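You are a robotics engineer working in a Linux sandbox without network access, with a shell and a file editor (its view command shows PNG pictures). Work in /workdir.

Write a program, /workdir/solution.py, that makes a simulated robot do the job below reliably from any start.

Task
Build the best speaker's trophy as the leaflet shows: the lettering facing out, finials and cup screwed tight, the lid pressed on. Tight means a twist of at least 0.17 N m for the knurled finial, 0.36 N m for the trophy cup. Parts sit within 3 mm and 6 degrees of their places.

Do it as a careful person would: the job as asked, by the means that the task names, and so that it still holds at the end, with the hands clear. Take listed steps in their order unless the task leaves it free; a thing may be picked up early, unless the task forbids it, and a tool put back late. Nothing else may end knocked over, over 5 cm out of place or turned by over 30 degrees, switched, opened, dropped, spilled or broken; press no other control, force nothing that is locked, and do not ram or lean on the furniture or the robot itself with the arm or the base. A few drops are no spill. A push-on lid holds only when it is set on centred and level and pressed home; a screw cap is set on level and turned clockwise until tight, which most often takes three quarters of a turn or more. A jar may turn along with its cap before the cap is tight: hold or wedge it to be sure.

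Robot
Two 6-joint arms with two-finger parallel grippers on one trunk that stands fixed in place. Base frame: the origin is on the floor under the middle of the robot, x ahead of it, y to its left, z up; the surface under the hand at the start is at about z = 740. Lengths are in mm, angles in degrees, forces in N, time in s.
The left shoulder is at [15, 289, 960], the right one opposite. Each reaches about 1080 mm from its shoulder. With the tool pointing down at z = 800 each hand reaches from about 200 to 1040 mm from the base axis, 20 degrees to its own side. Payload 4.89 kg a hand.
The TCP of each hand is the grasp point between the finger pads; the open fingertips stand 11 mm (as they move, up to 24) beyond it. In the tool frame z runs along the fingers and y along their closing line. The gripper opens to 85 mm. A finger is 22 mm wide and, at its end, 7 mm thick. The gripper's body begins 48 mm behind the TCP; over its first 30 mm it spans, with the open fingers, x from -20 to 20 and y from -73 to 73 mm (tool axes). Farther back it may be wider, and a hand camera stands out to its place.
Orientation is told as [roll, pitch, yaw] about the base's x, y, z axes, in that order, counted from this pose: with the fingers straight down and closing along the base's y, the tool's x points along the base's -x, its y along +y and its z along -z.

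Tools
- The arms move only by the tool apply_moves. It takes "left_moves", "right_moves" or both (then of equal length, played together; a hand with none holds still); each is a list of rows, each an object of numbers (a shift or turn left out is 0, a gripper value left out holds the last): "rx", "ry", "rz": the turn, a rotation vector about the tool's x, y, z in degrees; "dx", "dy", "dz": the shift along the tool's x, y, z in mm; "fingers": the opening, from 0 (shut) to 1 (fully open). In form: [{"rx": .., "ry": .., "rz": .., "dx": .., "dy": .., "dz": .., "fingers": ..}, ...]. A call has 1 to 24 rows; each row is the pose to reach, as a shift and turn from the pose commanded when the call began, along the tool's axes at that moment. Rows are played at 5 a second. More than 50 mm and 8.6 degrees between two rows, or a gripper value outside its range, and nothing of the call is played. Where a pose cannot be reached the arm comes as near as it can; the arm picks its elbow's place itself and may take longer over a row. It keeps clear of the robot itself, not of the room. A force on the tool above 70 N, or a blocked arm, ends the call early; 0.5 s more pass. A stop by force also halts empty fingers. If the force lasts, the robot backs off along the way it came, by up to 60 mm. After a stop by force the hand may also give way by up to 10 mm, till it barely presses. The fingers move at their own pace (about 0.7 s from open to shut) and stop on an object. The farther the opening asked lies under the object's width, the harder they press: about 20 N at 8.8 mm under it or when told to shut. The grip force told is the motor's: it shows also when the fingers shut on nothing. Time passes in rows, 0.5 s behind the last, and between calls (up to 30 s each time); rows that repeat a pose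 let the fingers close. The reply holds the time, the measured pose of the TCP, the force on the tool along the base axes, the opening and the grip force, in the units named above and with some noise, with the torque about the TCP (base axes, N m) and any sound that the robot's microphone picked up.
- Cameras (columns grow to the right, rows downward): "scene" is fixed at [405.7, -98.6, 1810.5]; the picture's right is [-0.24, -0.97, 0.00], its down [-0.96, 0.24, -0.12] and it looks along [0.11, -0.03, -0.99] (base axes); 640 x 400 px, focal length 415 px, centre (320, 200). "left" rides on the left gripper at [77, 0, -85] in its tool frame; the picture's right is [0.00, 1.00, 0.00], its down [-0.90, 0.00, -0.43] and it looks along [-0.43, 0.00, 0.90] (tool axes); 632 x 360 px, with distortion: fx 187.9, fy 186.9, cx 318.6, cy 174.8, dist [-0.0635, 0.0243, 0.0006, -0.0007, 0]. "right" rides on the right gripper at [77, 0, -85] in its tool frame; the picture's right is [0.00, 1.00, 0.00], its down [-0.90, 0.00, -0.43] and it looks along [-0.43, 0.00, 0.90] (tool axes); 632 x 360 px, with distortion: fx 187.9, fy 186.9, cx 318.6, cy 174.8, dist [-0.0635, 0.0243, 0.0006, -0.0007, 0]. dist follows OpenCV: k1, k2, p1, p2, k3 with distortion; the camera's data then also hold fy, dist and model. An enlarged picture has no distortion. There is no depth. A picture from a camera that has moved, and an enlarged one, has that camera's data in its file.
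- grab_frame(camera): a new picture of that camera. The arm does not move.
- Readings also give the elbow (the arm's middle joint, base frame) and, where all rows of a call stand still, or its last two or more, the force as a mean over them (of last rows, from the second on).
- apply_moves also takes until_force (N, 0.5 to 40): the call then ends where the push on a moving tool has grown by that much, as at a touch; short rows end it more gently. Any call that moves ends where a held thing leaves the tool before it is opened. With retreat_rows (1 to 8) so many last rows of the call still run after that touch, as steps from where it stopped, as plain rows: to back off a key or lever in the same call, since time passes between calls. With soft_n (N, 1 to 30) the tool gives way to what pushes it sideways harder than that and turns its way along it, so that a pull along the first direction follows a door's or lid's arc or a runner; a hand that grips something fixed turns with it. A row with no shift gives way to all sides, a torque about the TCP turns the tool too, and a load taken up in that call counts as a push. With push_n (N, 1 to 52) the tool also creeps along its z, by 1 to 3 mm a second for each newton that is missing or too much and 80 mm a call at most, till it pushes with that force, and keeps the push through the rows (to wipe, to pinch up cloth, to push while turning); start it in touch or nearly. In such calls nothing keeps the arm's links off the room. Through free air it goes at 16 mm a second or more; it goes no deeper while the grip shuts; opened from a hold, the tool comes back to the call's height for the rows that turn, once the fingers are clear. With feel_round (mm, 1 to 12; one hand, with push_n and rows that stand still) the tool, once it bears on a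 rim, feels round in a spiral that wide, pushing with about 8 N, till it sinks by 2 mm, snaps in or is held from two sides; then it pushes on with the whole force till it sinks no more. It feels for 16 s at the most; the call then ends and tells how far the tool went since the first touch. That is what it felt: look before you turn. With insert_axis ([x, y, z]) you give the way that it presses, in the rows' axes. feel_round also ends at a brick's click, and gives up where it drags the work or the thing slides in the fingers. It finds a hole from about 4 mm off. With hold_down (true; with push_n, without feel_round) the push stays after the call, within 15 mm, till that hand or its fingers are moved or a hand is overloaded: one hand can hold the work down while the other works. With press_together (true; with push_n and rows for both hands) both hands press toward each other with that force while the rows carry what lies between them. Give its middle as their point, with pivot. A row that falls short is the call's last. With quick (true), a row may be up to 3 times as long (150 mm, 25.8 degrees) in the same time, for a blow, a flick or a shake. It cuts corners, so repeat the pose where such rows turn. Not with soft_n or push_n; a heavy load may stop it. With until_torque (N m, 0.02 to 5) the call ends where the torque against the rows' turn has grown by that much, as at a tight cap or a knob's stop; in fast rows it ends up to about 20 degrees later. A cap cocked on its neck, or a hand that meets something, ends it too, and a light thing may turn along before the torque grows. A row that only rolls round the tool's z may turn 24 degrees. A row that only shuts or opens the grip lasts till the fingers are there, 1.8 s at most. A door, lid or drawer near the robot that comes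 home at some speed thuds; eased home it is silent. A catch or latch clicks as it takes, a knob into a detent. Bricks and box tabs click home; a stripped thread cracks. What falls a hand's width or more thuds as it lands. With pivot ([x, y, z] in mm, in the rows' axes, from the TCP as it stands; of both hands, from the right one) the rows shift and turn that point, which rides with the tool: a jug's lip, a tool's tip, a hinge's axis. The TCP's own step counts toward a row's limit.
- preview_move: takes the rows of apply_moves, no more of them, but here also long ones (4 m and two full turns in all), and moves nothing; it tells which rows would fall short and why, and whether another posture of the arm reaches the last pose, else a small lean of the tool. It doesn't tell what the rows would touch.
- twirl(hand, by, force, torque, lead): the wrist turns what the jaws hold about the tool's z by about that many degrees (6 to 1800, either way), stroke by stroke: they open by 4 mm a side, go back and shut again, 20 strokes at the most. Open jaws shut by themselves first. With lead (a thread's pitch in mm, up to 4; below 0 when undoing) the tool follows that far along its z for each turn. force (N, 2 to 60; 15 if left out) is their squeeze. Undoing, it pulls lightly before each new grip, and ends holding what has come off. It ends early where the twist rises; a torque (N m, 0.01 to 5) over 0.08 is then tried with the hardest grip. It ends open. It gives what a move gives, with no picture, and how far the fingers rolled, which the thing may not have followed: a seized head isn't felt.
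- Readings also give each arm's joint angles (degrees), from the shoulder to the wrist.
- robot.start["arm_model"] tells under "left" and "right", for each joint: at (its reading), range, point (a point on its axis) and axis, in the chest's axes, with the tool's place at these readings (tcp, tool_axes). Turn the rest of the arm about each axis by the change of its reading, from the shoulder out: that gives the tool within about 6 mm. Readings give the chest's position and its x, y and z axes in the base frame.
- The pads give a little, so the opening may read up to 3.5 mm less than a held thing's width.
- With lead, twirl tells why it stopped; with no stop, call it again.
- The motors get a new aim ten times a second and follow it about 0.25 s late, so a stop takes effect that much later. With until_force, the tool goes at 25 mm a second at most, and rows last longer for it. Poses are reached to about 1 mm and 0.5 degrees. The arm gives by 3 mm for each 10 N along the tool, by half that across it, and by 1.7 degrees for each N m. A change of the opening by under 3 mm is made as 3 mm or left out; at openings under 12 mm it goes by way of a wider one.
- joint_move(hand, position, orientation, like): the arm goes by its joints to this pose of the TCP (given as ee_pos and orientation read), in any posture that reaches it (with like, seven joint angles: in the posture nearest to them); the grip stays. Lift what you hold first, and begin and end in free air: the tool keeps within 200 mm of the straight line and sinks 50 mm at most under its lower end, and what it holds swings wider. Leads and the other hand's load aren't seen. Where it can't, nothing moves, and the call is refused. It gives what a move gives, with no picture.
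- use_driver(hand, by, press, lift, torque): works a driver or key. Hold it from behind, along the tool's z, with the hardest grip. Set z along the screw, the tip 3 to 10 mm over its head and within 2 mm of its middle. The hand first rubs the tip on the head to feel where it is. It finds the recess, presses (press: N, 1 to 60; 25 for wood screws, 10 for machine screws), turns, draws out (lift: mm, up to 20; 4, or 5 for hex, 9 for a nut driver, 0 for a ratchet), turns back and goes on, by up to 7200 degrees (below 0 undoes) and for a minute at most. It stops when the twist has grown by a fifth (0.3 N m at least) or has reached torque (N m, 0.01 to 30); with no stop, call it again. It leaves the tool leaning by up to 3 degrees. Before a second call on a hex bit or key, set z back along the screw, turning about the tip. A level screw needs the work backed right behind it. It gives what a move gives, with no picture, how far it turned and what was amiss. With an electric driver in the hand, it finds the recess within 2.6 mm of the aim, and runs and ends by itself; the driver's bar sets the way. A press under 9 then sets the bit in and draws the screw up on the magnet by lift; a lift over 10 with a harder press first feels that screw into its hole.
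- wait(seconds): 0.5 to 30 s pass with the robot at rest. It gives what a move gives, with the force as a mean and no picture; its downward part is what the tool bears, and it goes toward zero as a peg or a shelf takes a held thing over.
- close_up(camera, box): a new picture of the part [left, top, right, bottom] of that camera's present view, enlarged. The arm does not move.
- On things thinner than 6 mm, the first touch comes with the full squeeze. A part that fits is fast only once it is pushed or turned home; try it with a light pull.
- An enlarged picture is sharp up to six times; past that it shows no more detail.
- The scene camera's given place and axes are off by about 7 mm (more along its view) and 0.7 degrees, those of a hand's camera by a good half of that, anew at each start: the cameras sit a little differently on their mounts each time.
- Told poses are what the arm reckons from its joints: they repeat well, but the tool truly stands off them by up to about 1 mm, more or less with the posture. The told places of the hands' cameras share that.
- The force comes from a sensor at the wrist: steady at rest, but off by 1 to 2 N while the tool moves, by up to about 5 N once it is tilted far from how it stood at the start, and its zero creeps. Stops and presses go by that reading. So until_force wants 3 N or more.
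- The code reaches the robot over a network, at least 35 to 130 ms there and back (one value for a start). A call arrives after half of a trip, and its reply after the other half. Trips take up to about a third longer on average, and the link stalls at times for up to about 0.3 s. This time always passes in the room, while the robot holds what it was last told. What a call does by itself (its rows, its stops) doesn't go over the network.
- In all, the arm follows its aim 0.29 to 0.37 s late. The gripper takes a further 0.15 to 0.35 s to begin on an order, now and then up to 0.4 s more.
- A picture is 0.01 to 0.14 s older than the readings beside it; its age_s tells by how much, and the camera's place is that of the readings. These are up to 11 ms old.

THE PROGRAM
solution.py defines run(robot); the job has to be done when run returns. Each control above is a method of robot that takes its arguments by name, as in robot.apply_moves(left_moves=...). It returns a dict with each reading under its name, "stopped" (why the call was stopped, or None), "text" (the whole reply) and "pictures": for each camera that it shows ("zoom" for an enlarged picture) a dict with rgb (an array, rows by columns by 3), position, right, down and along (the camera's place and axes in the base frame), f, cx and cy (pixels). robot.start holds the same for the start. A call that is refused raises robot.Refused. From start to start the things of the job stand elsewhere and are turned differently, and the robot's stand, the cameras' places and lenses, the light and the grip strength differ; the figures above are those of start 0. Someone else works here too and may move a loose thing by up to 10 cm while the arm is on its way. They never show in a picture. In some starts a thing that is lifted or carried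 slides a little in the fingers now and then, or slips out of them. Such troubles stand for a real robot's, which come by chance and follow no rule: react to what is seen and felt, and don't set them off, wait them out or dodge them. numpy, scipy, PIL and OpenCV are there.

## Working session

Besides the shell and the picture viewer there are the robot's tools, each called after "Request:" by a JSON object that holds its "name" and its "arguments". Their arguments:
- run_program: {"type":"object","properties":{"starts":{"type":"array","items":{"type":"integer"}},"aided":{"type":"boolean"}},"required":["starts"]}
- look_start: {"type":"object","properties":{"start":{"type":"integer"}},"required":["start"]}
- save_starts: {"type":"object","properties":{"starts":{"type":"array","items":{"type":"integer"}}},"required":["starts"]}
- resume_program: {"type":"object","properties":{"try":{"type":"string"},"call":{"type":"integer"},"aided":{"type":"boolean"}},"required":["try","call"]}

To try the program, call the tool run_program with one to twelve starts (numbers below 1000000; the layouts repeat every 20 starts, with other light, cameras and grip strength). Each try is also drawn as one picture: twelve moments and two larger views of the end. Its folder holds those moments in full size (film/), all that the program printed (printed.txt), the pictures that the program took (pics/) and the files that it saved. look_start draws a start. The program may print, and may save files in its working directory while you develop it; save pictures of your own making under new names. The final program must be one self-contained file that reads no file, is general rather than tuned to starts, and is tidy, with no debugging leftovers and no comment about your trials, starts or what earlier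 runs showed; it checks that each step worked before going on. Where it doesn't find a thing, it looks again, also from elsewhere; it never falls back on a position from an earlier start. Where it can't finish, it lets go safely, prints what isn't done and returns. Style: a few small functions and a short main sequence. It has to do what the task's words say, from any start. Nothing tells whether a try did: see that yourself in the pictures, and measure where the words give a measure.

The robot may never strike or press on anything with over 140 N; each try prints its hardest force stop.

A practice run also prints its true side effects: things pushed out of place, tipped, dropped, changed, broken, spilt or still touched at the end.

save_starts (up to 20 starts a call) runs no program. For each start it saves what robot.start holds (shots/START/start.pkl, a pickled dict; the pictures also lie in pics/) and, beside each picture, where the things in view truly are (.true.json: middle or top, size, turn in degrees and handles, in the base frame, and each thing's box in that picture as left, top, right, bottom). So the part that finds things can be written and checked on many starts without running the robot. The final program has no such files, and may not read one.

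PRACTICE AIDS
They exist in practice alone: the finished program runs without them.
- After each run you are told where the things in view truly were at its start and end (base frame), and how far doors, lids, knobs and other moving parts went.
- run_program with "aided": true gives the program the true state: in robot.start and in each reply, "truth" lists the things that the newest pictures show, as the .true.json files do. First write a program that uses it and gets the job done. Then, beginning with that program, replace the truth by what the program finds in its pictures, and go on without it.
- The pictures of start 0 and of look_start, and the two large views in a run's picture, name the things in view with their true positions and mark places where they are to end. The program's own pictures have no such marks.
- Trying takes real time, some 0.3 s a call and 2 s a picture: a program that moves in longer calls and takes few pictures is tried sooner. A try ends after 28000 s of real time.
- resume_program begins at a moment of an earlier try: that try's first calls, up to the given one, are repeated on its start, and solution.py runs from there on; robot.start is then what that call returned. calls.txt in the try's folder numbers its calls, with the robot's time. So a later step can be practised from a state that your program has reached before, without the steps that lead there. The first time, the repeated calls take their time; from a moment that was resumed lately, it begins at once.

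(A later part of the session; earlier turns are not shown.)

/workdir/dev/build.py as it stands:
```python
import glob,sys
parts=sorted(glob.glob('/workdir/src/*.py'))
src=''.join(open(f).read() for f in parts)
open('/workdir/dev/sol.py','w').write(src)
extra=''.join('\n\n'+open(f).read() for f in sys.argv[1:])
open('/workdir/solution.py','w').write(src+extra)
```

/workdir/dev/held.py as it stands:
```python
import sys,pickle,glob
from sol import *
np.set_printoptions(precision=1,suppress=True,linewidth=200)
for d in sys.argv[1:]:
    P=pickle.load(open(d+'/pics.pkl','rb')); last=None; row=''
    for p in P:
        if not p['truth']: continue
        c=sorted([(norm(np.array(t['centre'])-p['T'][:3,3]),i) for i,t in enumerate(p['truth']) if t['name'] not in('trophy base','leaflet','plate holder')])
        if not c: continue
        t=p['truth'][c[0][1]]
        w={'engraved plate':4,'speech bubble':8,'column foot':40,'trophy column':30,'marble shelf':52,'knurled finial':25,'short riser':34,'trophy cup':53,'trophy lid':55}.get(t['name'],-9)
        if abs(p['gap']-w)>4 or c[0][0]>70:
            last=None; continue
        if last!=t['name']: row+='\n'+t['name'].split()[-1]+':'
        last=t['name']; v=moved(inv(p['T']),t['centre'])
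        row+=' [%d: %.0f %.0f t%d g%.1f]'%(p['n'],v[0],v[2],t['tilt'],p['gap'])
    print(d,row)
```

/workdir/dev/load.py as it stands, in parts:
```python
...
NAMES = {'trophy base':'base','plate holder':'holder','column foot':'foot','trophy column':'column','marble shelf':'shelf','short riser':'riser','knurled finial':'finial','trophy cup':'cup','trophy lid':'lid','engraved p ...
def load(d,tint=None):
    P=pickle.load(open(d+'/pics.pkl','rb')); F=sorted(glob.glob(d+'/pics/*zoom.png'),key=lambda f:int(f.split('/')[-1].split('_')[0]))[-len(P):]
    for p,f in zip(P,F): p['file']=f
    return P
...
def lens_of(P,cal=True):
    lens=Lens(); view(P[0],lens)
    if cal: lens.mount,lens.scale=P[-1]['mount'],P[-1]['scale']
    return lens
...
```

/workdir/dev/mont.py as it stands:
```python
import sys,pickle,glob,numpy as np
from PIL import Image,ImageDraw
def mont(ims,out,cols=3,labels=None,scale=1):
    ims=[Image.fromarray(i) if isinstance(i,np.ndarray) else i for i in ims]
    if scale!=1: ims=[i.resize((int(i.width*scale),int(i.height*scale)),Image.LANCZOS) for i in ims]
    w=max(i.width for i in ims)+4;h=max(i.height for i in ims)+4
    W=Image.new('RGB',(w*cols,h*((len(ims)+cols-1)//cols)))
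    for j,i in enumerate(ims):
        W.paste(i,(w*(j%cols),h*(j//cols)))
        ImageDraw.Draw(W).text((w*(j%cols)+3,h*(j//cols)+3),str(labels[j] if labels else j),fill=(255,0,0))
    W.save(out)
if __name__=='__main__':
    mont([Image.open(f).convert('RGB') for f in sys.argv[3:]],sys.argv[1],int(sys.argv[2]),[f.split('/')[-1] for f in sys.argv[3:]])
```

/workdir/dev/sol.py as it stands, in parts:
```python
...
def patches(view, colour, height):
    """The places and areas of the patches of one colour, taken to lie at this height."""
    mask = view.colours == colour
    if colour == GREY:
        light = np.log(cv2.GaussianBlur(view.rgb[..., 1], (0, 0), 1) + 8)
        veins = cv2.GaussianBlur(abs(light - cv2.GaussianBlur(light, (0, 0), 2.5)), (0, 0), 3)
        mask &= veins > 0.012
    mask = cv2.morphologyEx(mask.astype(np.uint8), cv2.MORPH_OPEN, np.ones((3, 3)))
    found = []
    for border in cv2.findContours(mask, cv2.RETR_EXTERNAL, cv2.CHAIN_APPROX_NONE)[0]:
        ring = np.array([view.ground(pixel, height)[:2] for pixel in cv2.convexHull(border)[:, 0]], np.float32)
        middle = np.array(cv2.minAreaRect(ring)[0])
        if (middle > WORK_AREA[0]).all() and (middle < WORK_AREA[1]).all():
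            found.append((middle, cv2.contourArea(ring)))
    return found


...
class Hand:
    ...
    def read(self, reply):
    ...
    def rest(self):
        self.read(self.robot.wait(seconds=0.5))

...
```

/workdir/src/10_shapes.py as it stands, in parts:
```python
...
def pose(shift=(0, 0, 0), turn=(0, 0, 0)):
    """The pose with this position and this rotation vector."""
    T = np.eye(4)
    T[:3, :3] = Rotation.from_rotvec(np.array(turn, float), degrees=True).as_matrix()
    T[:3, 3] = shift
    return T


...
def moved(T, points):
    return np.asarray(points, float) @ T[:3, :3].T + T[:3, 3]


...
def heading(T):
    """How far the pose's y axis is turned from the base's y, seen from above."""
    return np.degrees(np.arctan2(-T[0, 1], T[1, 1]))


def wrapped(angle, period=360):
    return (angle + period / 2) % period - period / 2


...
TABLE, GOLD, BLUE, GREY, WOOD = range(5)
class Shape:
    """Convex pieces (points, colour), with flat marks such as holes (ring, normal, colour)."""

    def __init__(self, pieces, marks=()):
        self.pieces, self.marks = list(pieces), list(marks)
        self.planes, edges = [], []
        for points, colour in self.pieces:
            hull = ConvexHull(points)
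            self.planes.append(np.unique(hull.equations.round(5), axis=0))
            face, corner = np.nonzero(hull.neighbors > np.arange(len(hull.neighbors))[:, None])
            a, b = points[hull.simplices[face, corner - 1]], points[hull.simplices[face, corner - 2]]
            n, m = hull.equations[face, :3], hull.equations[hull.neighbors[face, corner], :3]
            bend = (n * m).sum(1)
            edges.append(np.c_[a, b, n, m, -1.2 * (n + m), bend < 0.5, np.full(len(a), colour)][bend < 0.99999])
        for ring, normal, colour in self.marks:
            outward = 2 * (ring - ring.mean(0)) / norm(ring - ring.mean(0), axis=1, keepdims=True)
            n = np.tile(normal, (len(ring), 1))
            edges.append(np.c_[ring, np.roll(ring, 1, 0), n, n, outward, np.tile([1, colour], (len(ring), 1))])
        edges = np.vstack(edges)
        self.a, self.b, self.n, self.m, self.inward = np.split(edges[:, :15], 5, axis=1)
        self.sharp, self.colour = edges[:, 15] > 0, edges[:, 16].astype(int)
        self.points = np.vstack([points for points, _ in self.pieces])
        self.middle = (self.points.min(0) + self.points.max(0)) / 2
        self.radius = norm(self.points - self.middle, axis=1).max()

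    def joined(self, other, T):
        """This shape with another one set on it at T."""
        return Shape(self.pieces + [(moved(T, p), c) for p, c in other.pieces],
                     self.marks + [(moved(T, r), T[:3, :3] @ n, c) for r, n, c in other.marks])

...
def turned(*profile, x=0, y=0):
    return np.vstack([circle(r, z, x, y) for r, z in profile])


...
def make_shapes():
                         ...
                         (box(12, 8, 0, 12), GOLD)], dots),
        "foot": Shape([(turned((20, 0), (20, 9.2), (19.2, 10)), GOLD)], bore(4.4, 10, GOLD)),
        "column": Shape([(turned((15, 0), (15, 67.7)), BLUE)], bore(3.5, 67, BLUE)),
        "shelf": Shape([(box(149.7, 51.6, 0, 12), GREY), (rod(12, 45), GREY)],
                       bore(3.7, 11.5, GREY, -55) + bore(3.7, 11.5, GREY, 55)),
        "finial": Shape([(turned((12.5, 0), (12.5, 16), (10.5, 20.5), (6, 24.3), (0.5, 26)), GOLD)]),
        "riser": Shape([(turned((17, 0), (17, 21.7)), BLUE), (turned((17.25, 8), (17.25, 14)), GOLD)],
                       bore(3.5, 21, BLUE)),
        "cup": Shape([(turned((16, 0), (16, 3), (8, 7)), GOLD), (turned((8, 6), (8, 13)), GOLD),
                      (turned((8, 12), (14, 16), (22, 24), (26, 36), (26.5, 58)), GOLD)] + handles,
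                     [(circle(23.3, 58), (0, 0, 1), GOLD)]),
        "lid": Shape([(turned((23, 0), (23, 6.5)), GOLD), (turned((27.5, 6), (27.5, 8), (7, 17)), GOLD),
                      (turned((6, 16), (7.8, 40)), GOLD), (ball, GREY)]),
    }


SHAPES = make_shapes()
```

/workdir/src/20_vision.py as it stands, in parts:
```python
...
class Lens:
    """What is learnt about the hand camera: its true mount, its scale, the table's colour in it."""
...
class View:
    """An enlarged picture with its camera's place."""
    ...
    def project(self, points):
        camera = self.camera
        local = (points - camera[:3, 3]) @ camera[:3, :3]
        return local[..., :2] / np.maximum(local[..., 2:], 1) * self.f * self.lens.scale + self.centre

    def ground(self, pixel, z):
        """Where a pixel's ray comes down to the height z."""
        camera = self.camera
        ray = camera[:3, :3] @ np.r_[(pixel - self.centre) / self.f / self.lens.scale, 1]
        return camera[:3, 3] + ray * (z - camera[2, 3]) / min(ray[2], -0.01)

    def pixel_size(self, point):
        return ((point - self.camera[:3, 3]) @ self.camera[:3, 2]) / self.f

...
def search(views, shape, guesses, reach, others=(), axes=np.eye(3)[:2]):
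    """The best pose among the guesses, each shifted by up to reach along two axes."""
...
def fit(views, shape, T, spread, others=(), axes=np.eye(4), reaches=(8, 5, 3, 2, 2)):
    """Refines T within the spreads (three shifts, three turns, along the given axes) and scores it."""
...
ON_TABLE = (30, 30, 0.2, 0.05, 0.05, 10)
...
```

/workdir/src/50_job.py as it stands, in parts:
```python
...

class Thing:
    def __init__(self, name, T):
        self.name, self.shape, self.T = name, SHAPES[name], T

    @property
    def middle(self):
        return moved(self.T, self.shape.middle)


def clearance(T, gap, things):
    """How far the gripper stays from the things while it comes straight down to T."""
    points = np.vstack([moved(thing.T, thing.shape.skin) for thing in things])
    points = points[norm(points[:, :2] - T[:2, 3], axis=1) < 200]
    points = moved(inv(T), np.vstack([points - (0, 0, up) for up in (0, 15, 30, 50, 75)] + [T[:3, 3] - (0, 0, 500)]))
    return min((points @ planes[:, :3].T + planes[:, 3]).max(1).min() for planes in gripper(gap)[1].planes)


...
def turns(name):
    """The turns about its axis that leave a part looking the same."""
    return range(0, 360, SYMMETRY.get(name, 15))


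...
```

```bash
cd /workdir && export OMP_NUM_THREADS=1 && python dev/build.py && python dev/held.py runs/008_start20 runs/009_start20 runs/009_start24 runs/010_start20; cat runs/009_start24/printed.txt | head; cat runs/009_start20/printed.txt | head
```

```text
runs/008_start20 
plate: [11: 2 23 t0 g4.1] [12: 2 23 t0 g4.1]
bubble: [14: 0 48 t1 g8.1] [15: 0 48 t1 g8.1]
foot: [17: 4 26 t3 g38.3] [18: 4 26 t3 g38.3]
foot: [20: 4 24 t0 g40.0] [21: 4 24 t0 g40.0]
column: [23: -0 30 t0 g29.9] [24: -0 30 t0 g29.9]
column: [26: 1 30 t0 g29.9] [27: 1 30 t0 g29.9]
shelf: [29: 1 1 t0 g51.9] [30: 1 1 t0 g51.9]
runs/009_start20 
runs/009_start24 
plate: [12: -1 22 t0 g4.0] [13: -1 22 t0 g4.0] [14: -2 22 t0 g4.0] [15: -2 22 t0 g4.0]
bubble: [17: -2 22 t0 g8.0] [18: -2 22 t0 g8.0] [19: -1 26 t1 g8.0] [20: -1 26 t1 g8.0]
foot: [22: -4 23 t0 g38.8] [23: -4 22 t0 g38.8] [24: -7 27 t5 g38.4] [25: -7 27 t5 g38.4]
foot: [27: -5 22 t0 g38.4] [28: -5 22 t0 g38.4] [29: -5 21 t0 g38.4] [30: -5 21 t0 g38.4]
column: [32: 0 22 t0 g29.1] [33: 0 22 t0 g29.1] [34: 1 22 t0 g29.1] [35: 1 22 t0 g29.1]
column: [37: 0 22 t0 g28.8] [38: 1 22 t0 g28.8] [39: 1 22 t0 g28.8] [40: 1 22 t0 g28.8]
shelf: [42: -0 0 t0 g52.0] [43: -0 1 t0 g52.0] [44: -0 1 t0 g52.0] [45: -0 1 t0 g52.0]
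finial: [47: -0 14 t0 g24.4] [48: -0 15 t0 g24.4] [49: 0 14 t0 g24.4] [50: 0 14 t0 g24.4]
finial: [52: -0 15 t0 g24.8] [53: -0 15 t0 g24.8] [54: -1 15 t0 g24.8] [55: -1 15 t0 g24.8]
riser: [57: 0 17 t0 g32.8] [58: 0 16 t0 g32.8] [59: -1 17 t0 g32.8] [60: -1 17 t0 g32.8]
cup: [62: 0 24 t0 g52.8] [63: 1 24 t0 g52.8] [64: 0 24 t1 g52.8] [65: 0 24 t1 g52.8]
lid: [67: 1 -5 t0 g54.5] [68: 1 -5 t0 g54.5] [69: 0 -5 t0 g54.5] [70: 0 -5 t0 g54.5]
runs/010_start20 
finial: [1: -1 14 t0 g24.4] [2: -1 14 t0 g24.4]
finial: [4: 0 14 t0 g24.1] [5: 0 14 t0 g24.1]
riser: [7: 0 13 t0 g32.8] [8: 0 13 t0 g32.8]
cup: [10: 1 25 t0 g52.5] [11: 1 25 t0 g52.5]
plate the plate is not where it was
plate the plate is not where it was
plate the plate is not where it was
```

```bash
cd /workdir && export OMP_NUM_THREADS=1 && cat > dev/t4.py <<'E'
from load import *
ims=[]
pal=np.array([[90,90,90],[255,200,0],[0,0,255],[230,230,230],[160,60,20]],np.uint8)
for s in (20,27,30):
    d=pickle.load(open(f'runs/006_start{s}/log.pkl','rb')); lens=Lens()
    for k in (0,2):
        v=View(d['log'][k]['pic'],lens); ims+=[v.rgb.astype(np.uint8),pal[v.colours]]
    print(len(d['log']),[l.keys() for l in d['log']][:3])
mont(ims,'tmp/s.png',4,scale=0.6)
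E
python dev/t4.py
```

```text
8 [dict_keys(['tag', 'pic', 'truth']), dict_keys(['tag', 'p', 'R', 'pic']), dict_keys(['tag', 'p', 'R', 'pic', 'box'])]
8 [dict_keys(['tag', 'pic', 'truth']), dict_keys(['tag', 'p', 'R', 'pic']), dict_keys(['tag', 'p', 'R', 'pic', 'box'])]
8 [dict_keys(['tag', 'pic', 'truth']), dict_keys(['tag', 'p', 'R', 'pic']), dict_keys(['tag', 'p', 'R', 'pic', 'box'])]
```

View /workdir/tmp/s.png

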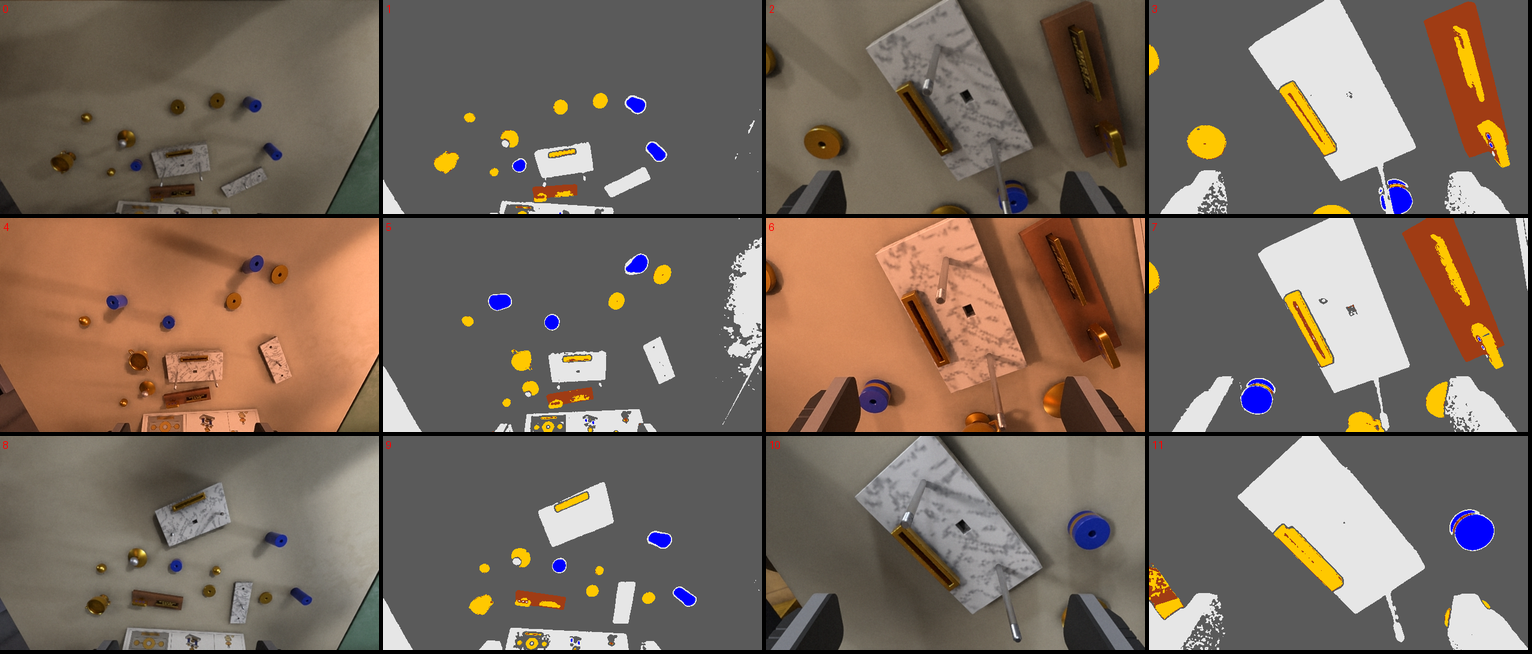

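```bash
cd /workdir && export OMP_NUM_THREADS=1 && cat > src/30_find.py <<'E'


# ---------------------------------------------------------------- finding things on the table

PERIOD = {"base": 360, "holder": 360, "plate": 360, "bubble": 360, "shelf": 180, "cup": 180}
WORK_AREA = np.array([[170, -720], [930, 380]])


class Thing:
    def __init__(self, name, T, shape=None):
        self.name, self.T, self.shape = name, T, shape or SHAPES[name]

    @property
    def middle(self):
        return moved(self.T, self.shape.middle)

    @property
    def points(self):
        return moved(self.T, self.shape.points)

    def shares_place(self, other):
        a, b = (cv2.convexHull(thing.points[:, :2].astype(np.float32)) for thing in (self, other))
        return cv2.intersectConvexConvex(a, b)[0] > 0.3 * min(cv2.contourArea(a), cv2.contourArea(b))


def patches(view, colour, height):
    """The places and areas of the patches of one colour, taken to lie at this height."""
    mask = cv2.morphologyEx((view.colours == colour).astype(np.uint8), cv2.MORPH_OPEN, np.ones((4, 4)))
    for border in cv2.findContours(mask, cv2.RETR_EXTERNAL, cv2.CHAIN_APPROX_NONE)[0]:
        ring = np.array([view.ground(pixel, height)[:2] for pixel in cv2.convexHull(border)[:, 0]], np.float32)
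        middle = np.array(cv2.minAreaRect(ring)[0])
        if (middle > WORK_AREA[0]).all() and (middle < WORK_AREA[1]).all():
            yield middle, cv2.contourArea(ring)


def overlap(view, shape, T):
    """How well the shape's silhouette and a patch of its colour cover each other, if it is in view."""
    pixels = view.project(moved(T, shape.points))
    if (pixels < 0).any() or (pixels > view.colours.shape[::-1]).any():
        return None
    drawn = np.zeros_like(view.colours)
    for points, colour in sorted(shape.pieces, key=lambda piece: moved(T, piece[0])[:, 2].max()):
        cv2.fillConvexPoly(drawn, cv2.convexHull(view.project(moved(T, points)).round().astype(np.int32)), colour)
    away = cv2.distanceTransform((drawn == 0).astype(np.uint8), cv2.DIST_L2, 3) * view.pixel_size(T[:3, 3])
    inner = cv2.erode(drawn, np.ones((3, 3))) > 0
    return (view.colours == drawn)[inner].mean() - (view.colours == shape.main_colour)[(away > 2) & (away < 7)].mean()


def sightings(views, name, shape, rest):
    """Scored things of a shape that rests in the given way, one for each patch that could be it."""
    body = moved(rest, shape.body)
    middle, area = (body.min(0) + body.max(0)) / 2, ConvexHull(body[:, :2]).volume
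    yaws = range(0, PERIOD.get(name, 1) if abs(rest[2, 2]) > 0.99 else 360, 10)
    tried = []
    for view in views:
        for place, size in patches(view, shape.main_colour, middle[2]):
            if 0.5 < size / area < 4 and all(norm(place - other) > 8 for other in tried):
                guesses = [pose((*place, 0), (0, 0, yaw)) @ pose(-middle * (1, 1, 0)) @ rest for yaw in yaws]
                T = search([view], shape, guesses, 8 + shape.radius / 8)
                T, score = fit(views, shape, T, ON_TABLE, reaches=(5, 3, 2))
                tried += [place, moved(T @ inv(rest), middle)[:2]]
                covers = [cover for cover in (overlap(other, shape, T) for other in views) if cover is not None]
                yield score * np.mean(covers or [0]), Thing(name, T)


def best_apart(found, wanted, known=()):
    """Takes the best sightings that stand apart, as many of each name as are wanted."""
    taken = []
    for score, thing in sorted(found, key=lambda sighting: -sighting[0]):
        if (score > 0.35 and sum(other.name == thing.name for other in taken) < wanted.count(thing.name)
                and not any(thing.shares_place(other) for other in [*known, *taken])):
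            taken.append(thing)
    return taken
E
python - <<'E'
p='/workdir/src/10_shapes.py'; s=open(p).read()
s=s.replace("""        self.radius = norm(self.points - self.middle, axis=1).max()
""","""        self.radius = norm(self.points - self.middle, axis=1).max()
        self.body, self.main_colour = self.pieces[0]
""")
s=s.replace('''"""Convex pieces (points, colour), with flat marks such as holes (ring, normal, colour)."""''','''"""Convex pieces (points, colour), the main one first, and flat marks such as holes (ring, normal, colour)."""''')
s=s.replace('''        "cup": Shape([(turned((16, 0), (16, 3), (8, 7)), GOLD), (turned((8, 6), (8, 13)), GOLD),
                      (turned((8, 12), (14, 16), (22, 24), (26, 36), (26.5, 58)), GOLD)] + handles,''','''        "cup": Shape([(turned((8, 12), (14, 16), (22, 24), (26, 36), (26.5, 58)), GOLD),
                      (turned((16, 0), (16, 3), (8, 7)), GOLD), (turned((8, 6), (8, 13)), GOLD)] + handles,''')
s=s.replace('''Shape([(turned((23, 0), (23, 6.5)), GOLD), (turned((27.5, 6), (27.5, 8), (7, 17)), GOLD),''','''Shape([(turned((27.5, 6), (27.5, 8), (7, 17)), GOLD), (turned((23, 0), (23, 6.5)), GOLD),''')
open(p,'w').write(s)
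p='/workdir/src/50_job.py'; s=open(p).read()
a=s.index('class Thing:'); b=s.index('def clearance')
s=s[:a]+s[b:]
open(p,'w').write(s.replace('SYMMETRY','PERIOD'))
E
cat > dev/tfind.py <<'E'
from load import *
shapes=dict(SHAPES); shapes['holder']=SHAPES['holder'].joined(SHAPES['plate'],pose((-32,0,4))).joined(SHAPES['bubble'],pose((50,0,4)))
wanted='base holder foot foot column column shelf riser finial finial cup lid'.split()
def test(s,V,tr):
    t0=time.time()
    F=[f for n in sorted(set(wanted)) for f in sightings(V,n,shapes[n],pose((0,0,740)))]
    tk=best_apart(F,wanted); row=''
    for t in tr:
        n=NAMES.get(t['name'])
        if n not in wanted: continue
        c=[(norm(k.T[:2,3]-t['centre'][:2]),wrapped(heading(k.T)-t['yaw'],PERIOD.get(n,1)),[f[0] for f in F if f[1] is k][0]) for k in tk if k.name==n]
        c=min(c) if c else None
        rival=max([f[0] for f in F if f[1].name!=n and norm(f[1].T[:2,3]-t['centre'][:2])<30]+[0])
        row+=f' {n[:3]}:'+(f'{c[2]:.2f}/{rival:.2f}' if c and c[0]<12 and abs(c[1])<6 else f'BAD{np.array(c)}')
    far=max([(f[0],f[1].name) for f in F if all(norm(f[1].T[:2,3]-t['centre'][:2])>30 for t in tr if t['name'] in NAMES)]+[(0,'')])
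    print(s,row,'far %.2f %s'%far,round(time.time()-t0,1),flush=True)
if sys.argv[1]=='one':
    for s in range(20,32):
        d=pickle.load(open(f'runs/006_start{s}/log.pkl','rb')); test(s,[View(d['log'][0]['pic'],Lens())],d['truth'])
else:
    for d in sys.argv[1:]:
        P=load(d); lens=lens_of(P); test(d[-2:],[view(p,lens) for p in P[:5]],P[0]['truth'])
E
python dev/build.py; (python dev/tfind.py one > tmp/one.txt &) ; python dev/tfind.py runs/009_start2?; cat tmp/one.txt
```

```text
20  bas:0.66/0.19 foo:0.94/0.27 col:0.82/0.17 foo:0.88/0.28 col:0.86/0.25 she:0.73/0.09 ris:0.65/0.20 fin:0.90/0.13 fin:0.92/0.00 cup:BAD[  0.57 -52.7    0.57] lid:0.80/0.28 far 0.49 holder 63.5
21  bas:0.73/0.21 foo:0.94/0.32 col:0.91/0.22 foo:0.89/0.29 col:0.83/0.26 she:0.86/0.06 ris:0.72/0.25 fin:0.95/0.00 fin:0.96/0.16 cup:0.69/0.07 lid:0.83/0.27 far 0.45 holder 52.4
22  bas:0.77/0.18 foo:0.90/0.30 col:0.82/0.35 foo:0.77/0.28 col:0.85/0.23 she:0.89/0.05 ris:0.62/0.41 fin:0.85/0.13 fin:0.85/0.00 cup:0.76/0.18 lid:0.82/0.24 far 0.51 holder 44.5
23  bas:0.65/0.18 foo:0.92/0.42 col:0.84/0.22 foo:0.90/0.31 col:0.84/0.18 she:0.89/0.12 ris:0.65/0.21 fin:0.89/0.00 fin:0.92/0.00 cup:0.71/0.27 lid:0.79/0.18 far 0.49 holder 54.5
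24  bas:0.75/0.16 foo:0.89/0.33 col:0.83/0.27 foo:0.97/0.41 col:0.87/0.33 she:0.86/0.02 ris:0.48/0.05 fin:0.97/0.00 fin:0.90/0.00 cup:BAD[  1.57 -26.6    0.61] lid:0.73/0.23 far 0.51 holder 69.9
25  bas:0.72/0.13 foo:0.87/0.29 col:0.84/0.21 foo:0.85/0.36 col:0.79/0.24 she:0.84/0.02 ris:0.70/0.43 fin:0.80/0.00 fin:0.93/0.00 cup:BAD[  2.37 -25.08   0.58] lid:0.84/0.25 far 0.52 holder 66.9
20  bas:0.61/0.03 foo:0.96/0.39 col:0.65/0.40 foo:0.87/0.27 col:0.97/0.00 she:0.71/0.00 ris:0.53/0.34 fin:0.80/0.18 fin:0.97/0.00 cup:0.68/0.11 lid:0.83/0.33 hol:0.43/0.06 far 0.29 shelf 5.6
21  bas:0.67/0.31 foo:0.96/0.41 col:0.86/0.45 foo:0.80/0.39 col:0.90/0.49 she:0.78/0.07 ris:0.67/0.00 fin:0.87/0.00 fin:0.92/0.15 cup:0.68/0.40 lid:0.84/0.29 hol:0.36/0.00 far 0.51 foot 7.8
22  bas:0.74/0.24 foo:0.93/0.26 col:0.78/0.46 foo:0.80/0.39 col:0.83/0.36 she:0.88/0.04 ris:0.71/0.48 fin:0.89/0.00 fin:0.94/0.00 cup:0.76/0.33 lid:0.81/0.44 hol:0.46/0.02 far 0.48 foot 9.0
23  bas:0.66/0.34 foo:0.68/0.50 col:0.78/0.00 foo:0.79/0.50 col:0.83/0.00 she:0.93/0.14 ris:0.70/0.50 fin:0.78/0.00 fin:0.69/0.00 cup:0.64/0.00 lid:0.81/0.21 hol:0.35/0.00 far 0.49 foot 12.8
24  bas:0.75/0.17 foo:0.80/0.33 col:0.83/0.00 foo:0.98/0.48 col:0.70/0.40 she:0.83/0.05 ris:0.68/0.39 fin:0.68/0.00 fin:0.81/0.00 cup:BAD[  0.41 -31.63   0.6 ] lid:0.63/0.36 hol:0.40/0.00 far 0.50 foot 8.5
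25  bas:0.71/0.03 foo:0.83/0.44 col:0.79/0.51 foo:0.83/0.51 col:0.71/0.32 she:0.77/0.03 ris:0.68/0.00 fin:0.78/0.00 fin:0.95/0.00 cup:BAD[  7.5  -25.38   0.63] lid:0.78/0.46 hol:0.39/0.05 far 0.48 foot 7.4
26  bas:0.75/0.25 foo:0.82/0.37 col:0.92/0.27 foo:0.98/0.44 col:0.86/0.31 she:0.84/0.00 ris:0.61/0.33 fin:0.92/0.00 fin:0.92/0.00 cup:0.67/0.00 lid:0.81/0.36 hol:0.46/0.01 far 0.48 foot 6.5
27  bas:0.64/0.05 foo:1.00/0.35 col:0.90/0.32 foo:0.99/0.44 col:0.68/0.48 she:0.80/0.08 ris:0.70/0.64 fin:0.93/0.19 fin:0.88/0.00 cup:0.72/0.35 lid:0.75/0.35 hol:0.45/0.00 far 0.46 foot 10.3
28  bas:0.76/0.14 foo:0.97/0.32 col:0.51/0.44 foo:0.89/0.37 col:0.97/0.39 she:0.85/0.11 ris:0.72/0.43 fin:0.94/0.00 fin:0.89/0.00 cup:BAD[ 4.45 62.71  0.67] lid:0.83/0.25 hol:0.37/0.00 far 0.27 lid 7.9
29  bas:0.80/0.07 foo:0.99/0.40 col:0.86/0.43 foo:1.00/0.47 col:0.89/0.43 she:0.85/0.10 ris:0.71/0.38 fin:0.99/0.00 fin:1.00/0.16 cup:0.74/0.32 lid:0.71/0.31 hol:0.47/0.00 far 0.23 shelf 9.7
30  bas:0.81/0.07 foo:0.88/0.34 col:0.80/0.36 foo:0.84/0.45 col:0.97/0.00 she:0.89/0.11 ris:0.71/0.59 fin:0.96/0.00 fin:0.91/0.00 cup:BAD[ 7.89 50.09  0.68] lid:0.79/0.23 hol:0.48/0.15 far 0.41 foot 8.4
31  bas:0.64/0.05 foo:0.87/0.41 col:0.92/0.00 foo:0.78/0.49 col:0.89/0.00 she:0.98/0.12 ris:0.72/0.49 fin:0.92/0.00 fin:0.83/0.00 cup:0.71/0.11 lid:0.83/0.31 hol:0.41/0.05 far 0.50 foot 10.4
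```

```bash
cd /workdir && export OMP_NUM_THREADS=1 && python dev/mont.py tmp/s.png 2 runs/009_start21/n073_sight_riser.jpg runs/009_start21/n074_heldtight_riser.jpg runs/009_start21/n078_heldtight_riser.jpg runs/009_start21/n080_trophy_base.jpg runs/009_start21/n038_heldtight_column.jpg runs/009_start21/n006_heldtight_plate.jpg
```

```text
(no output)
```

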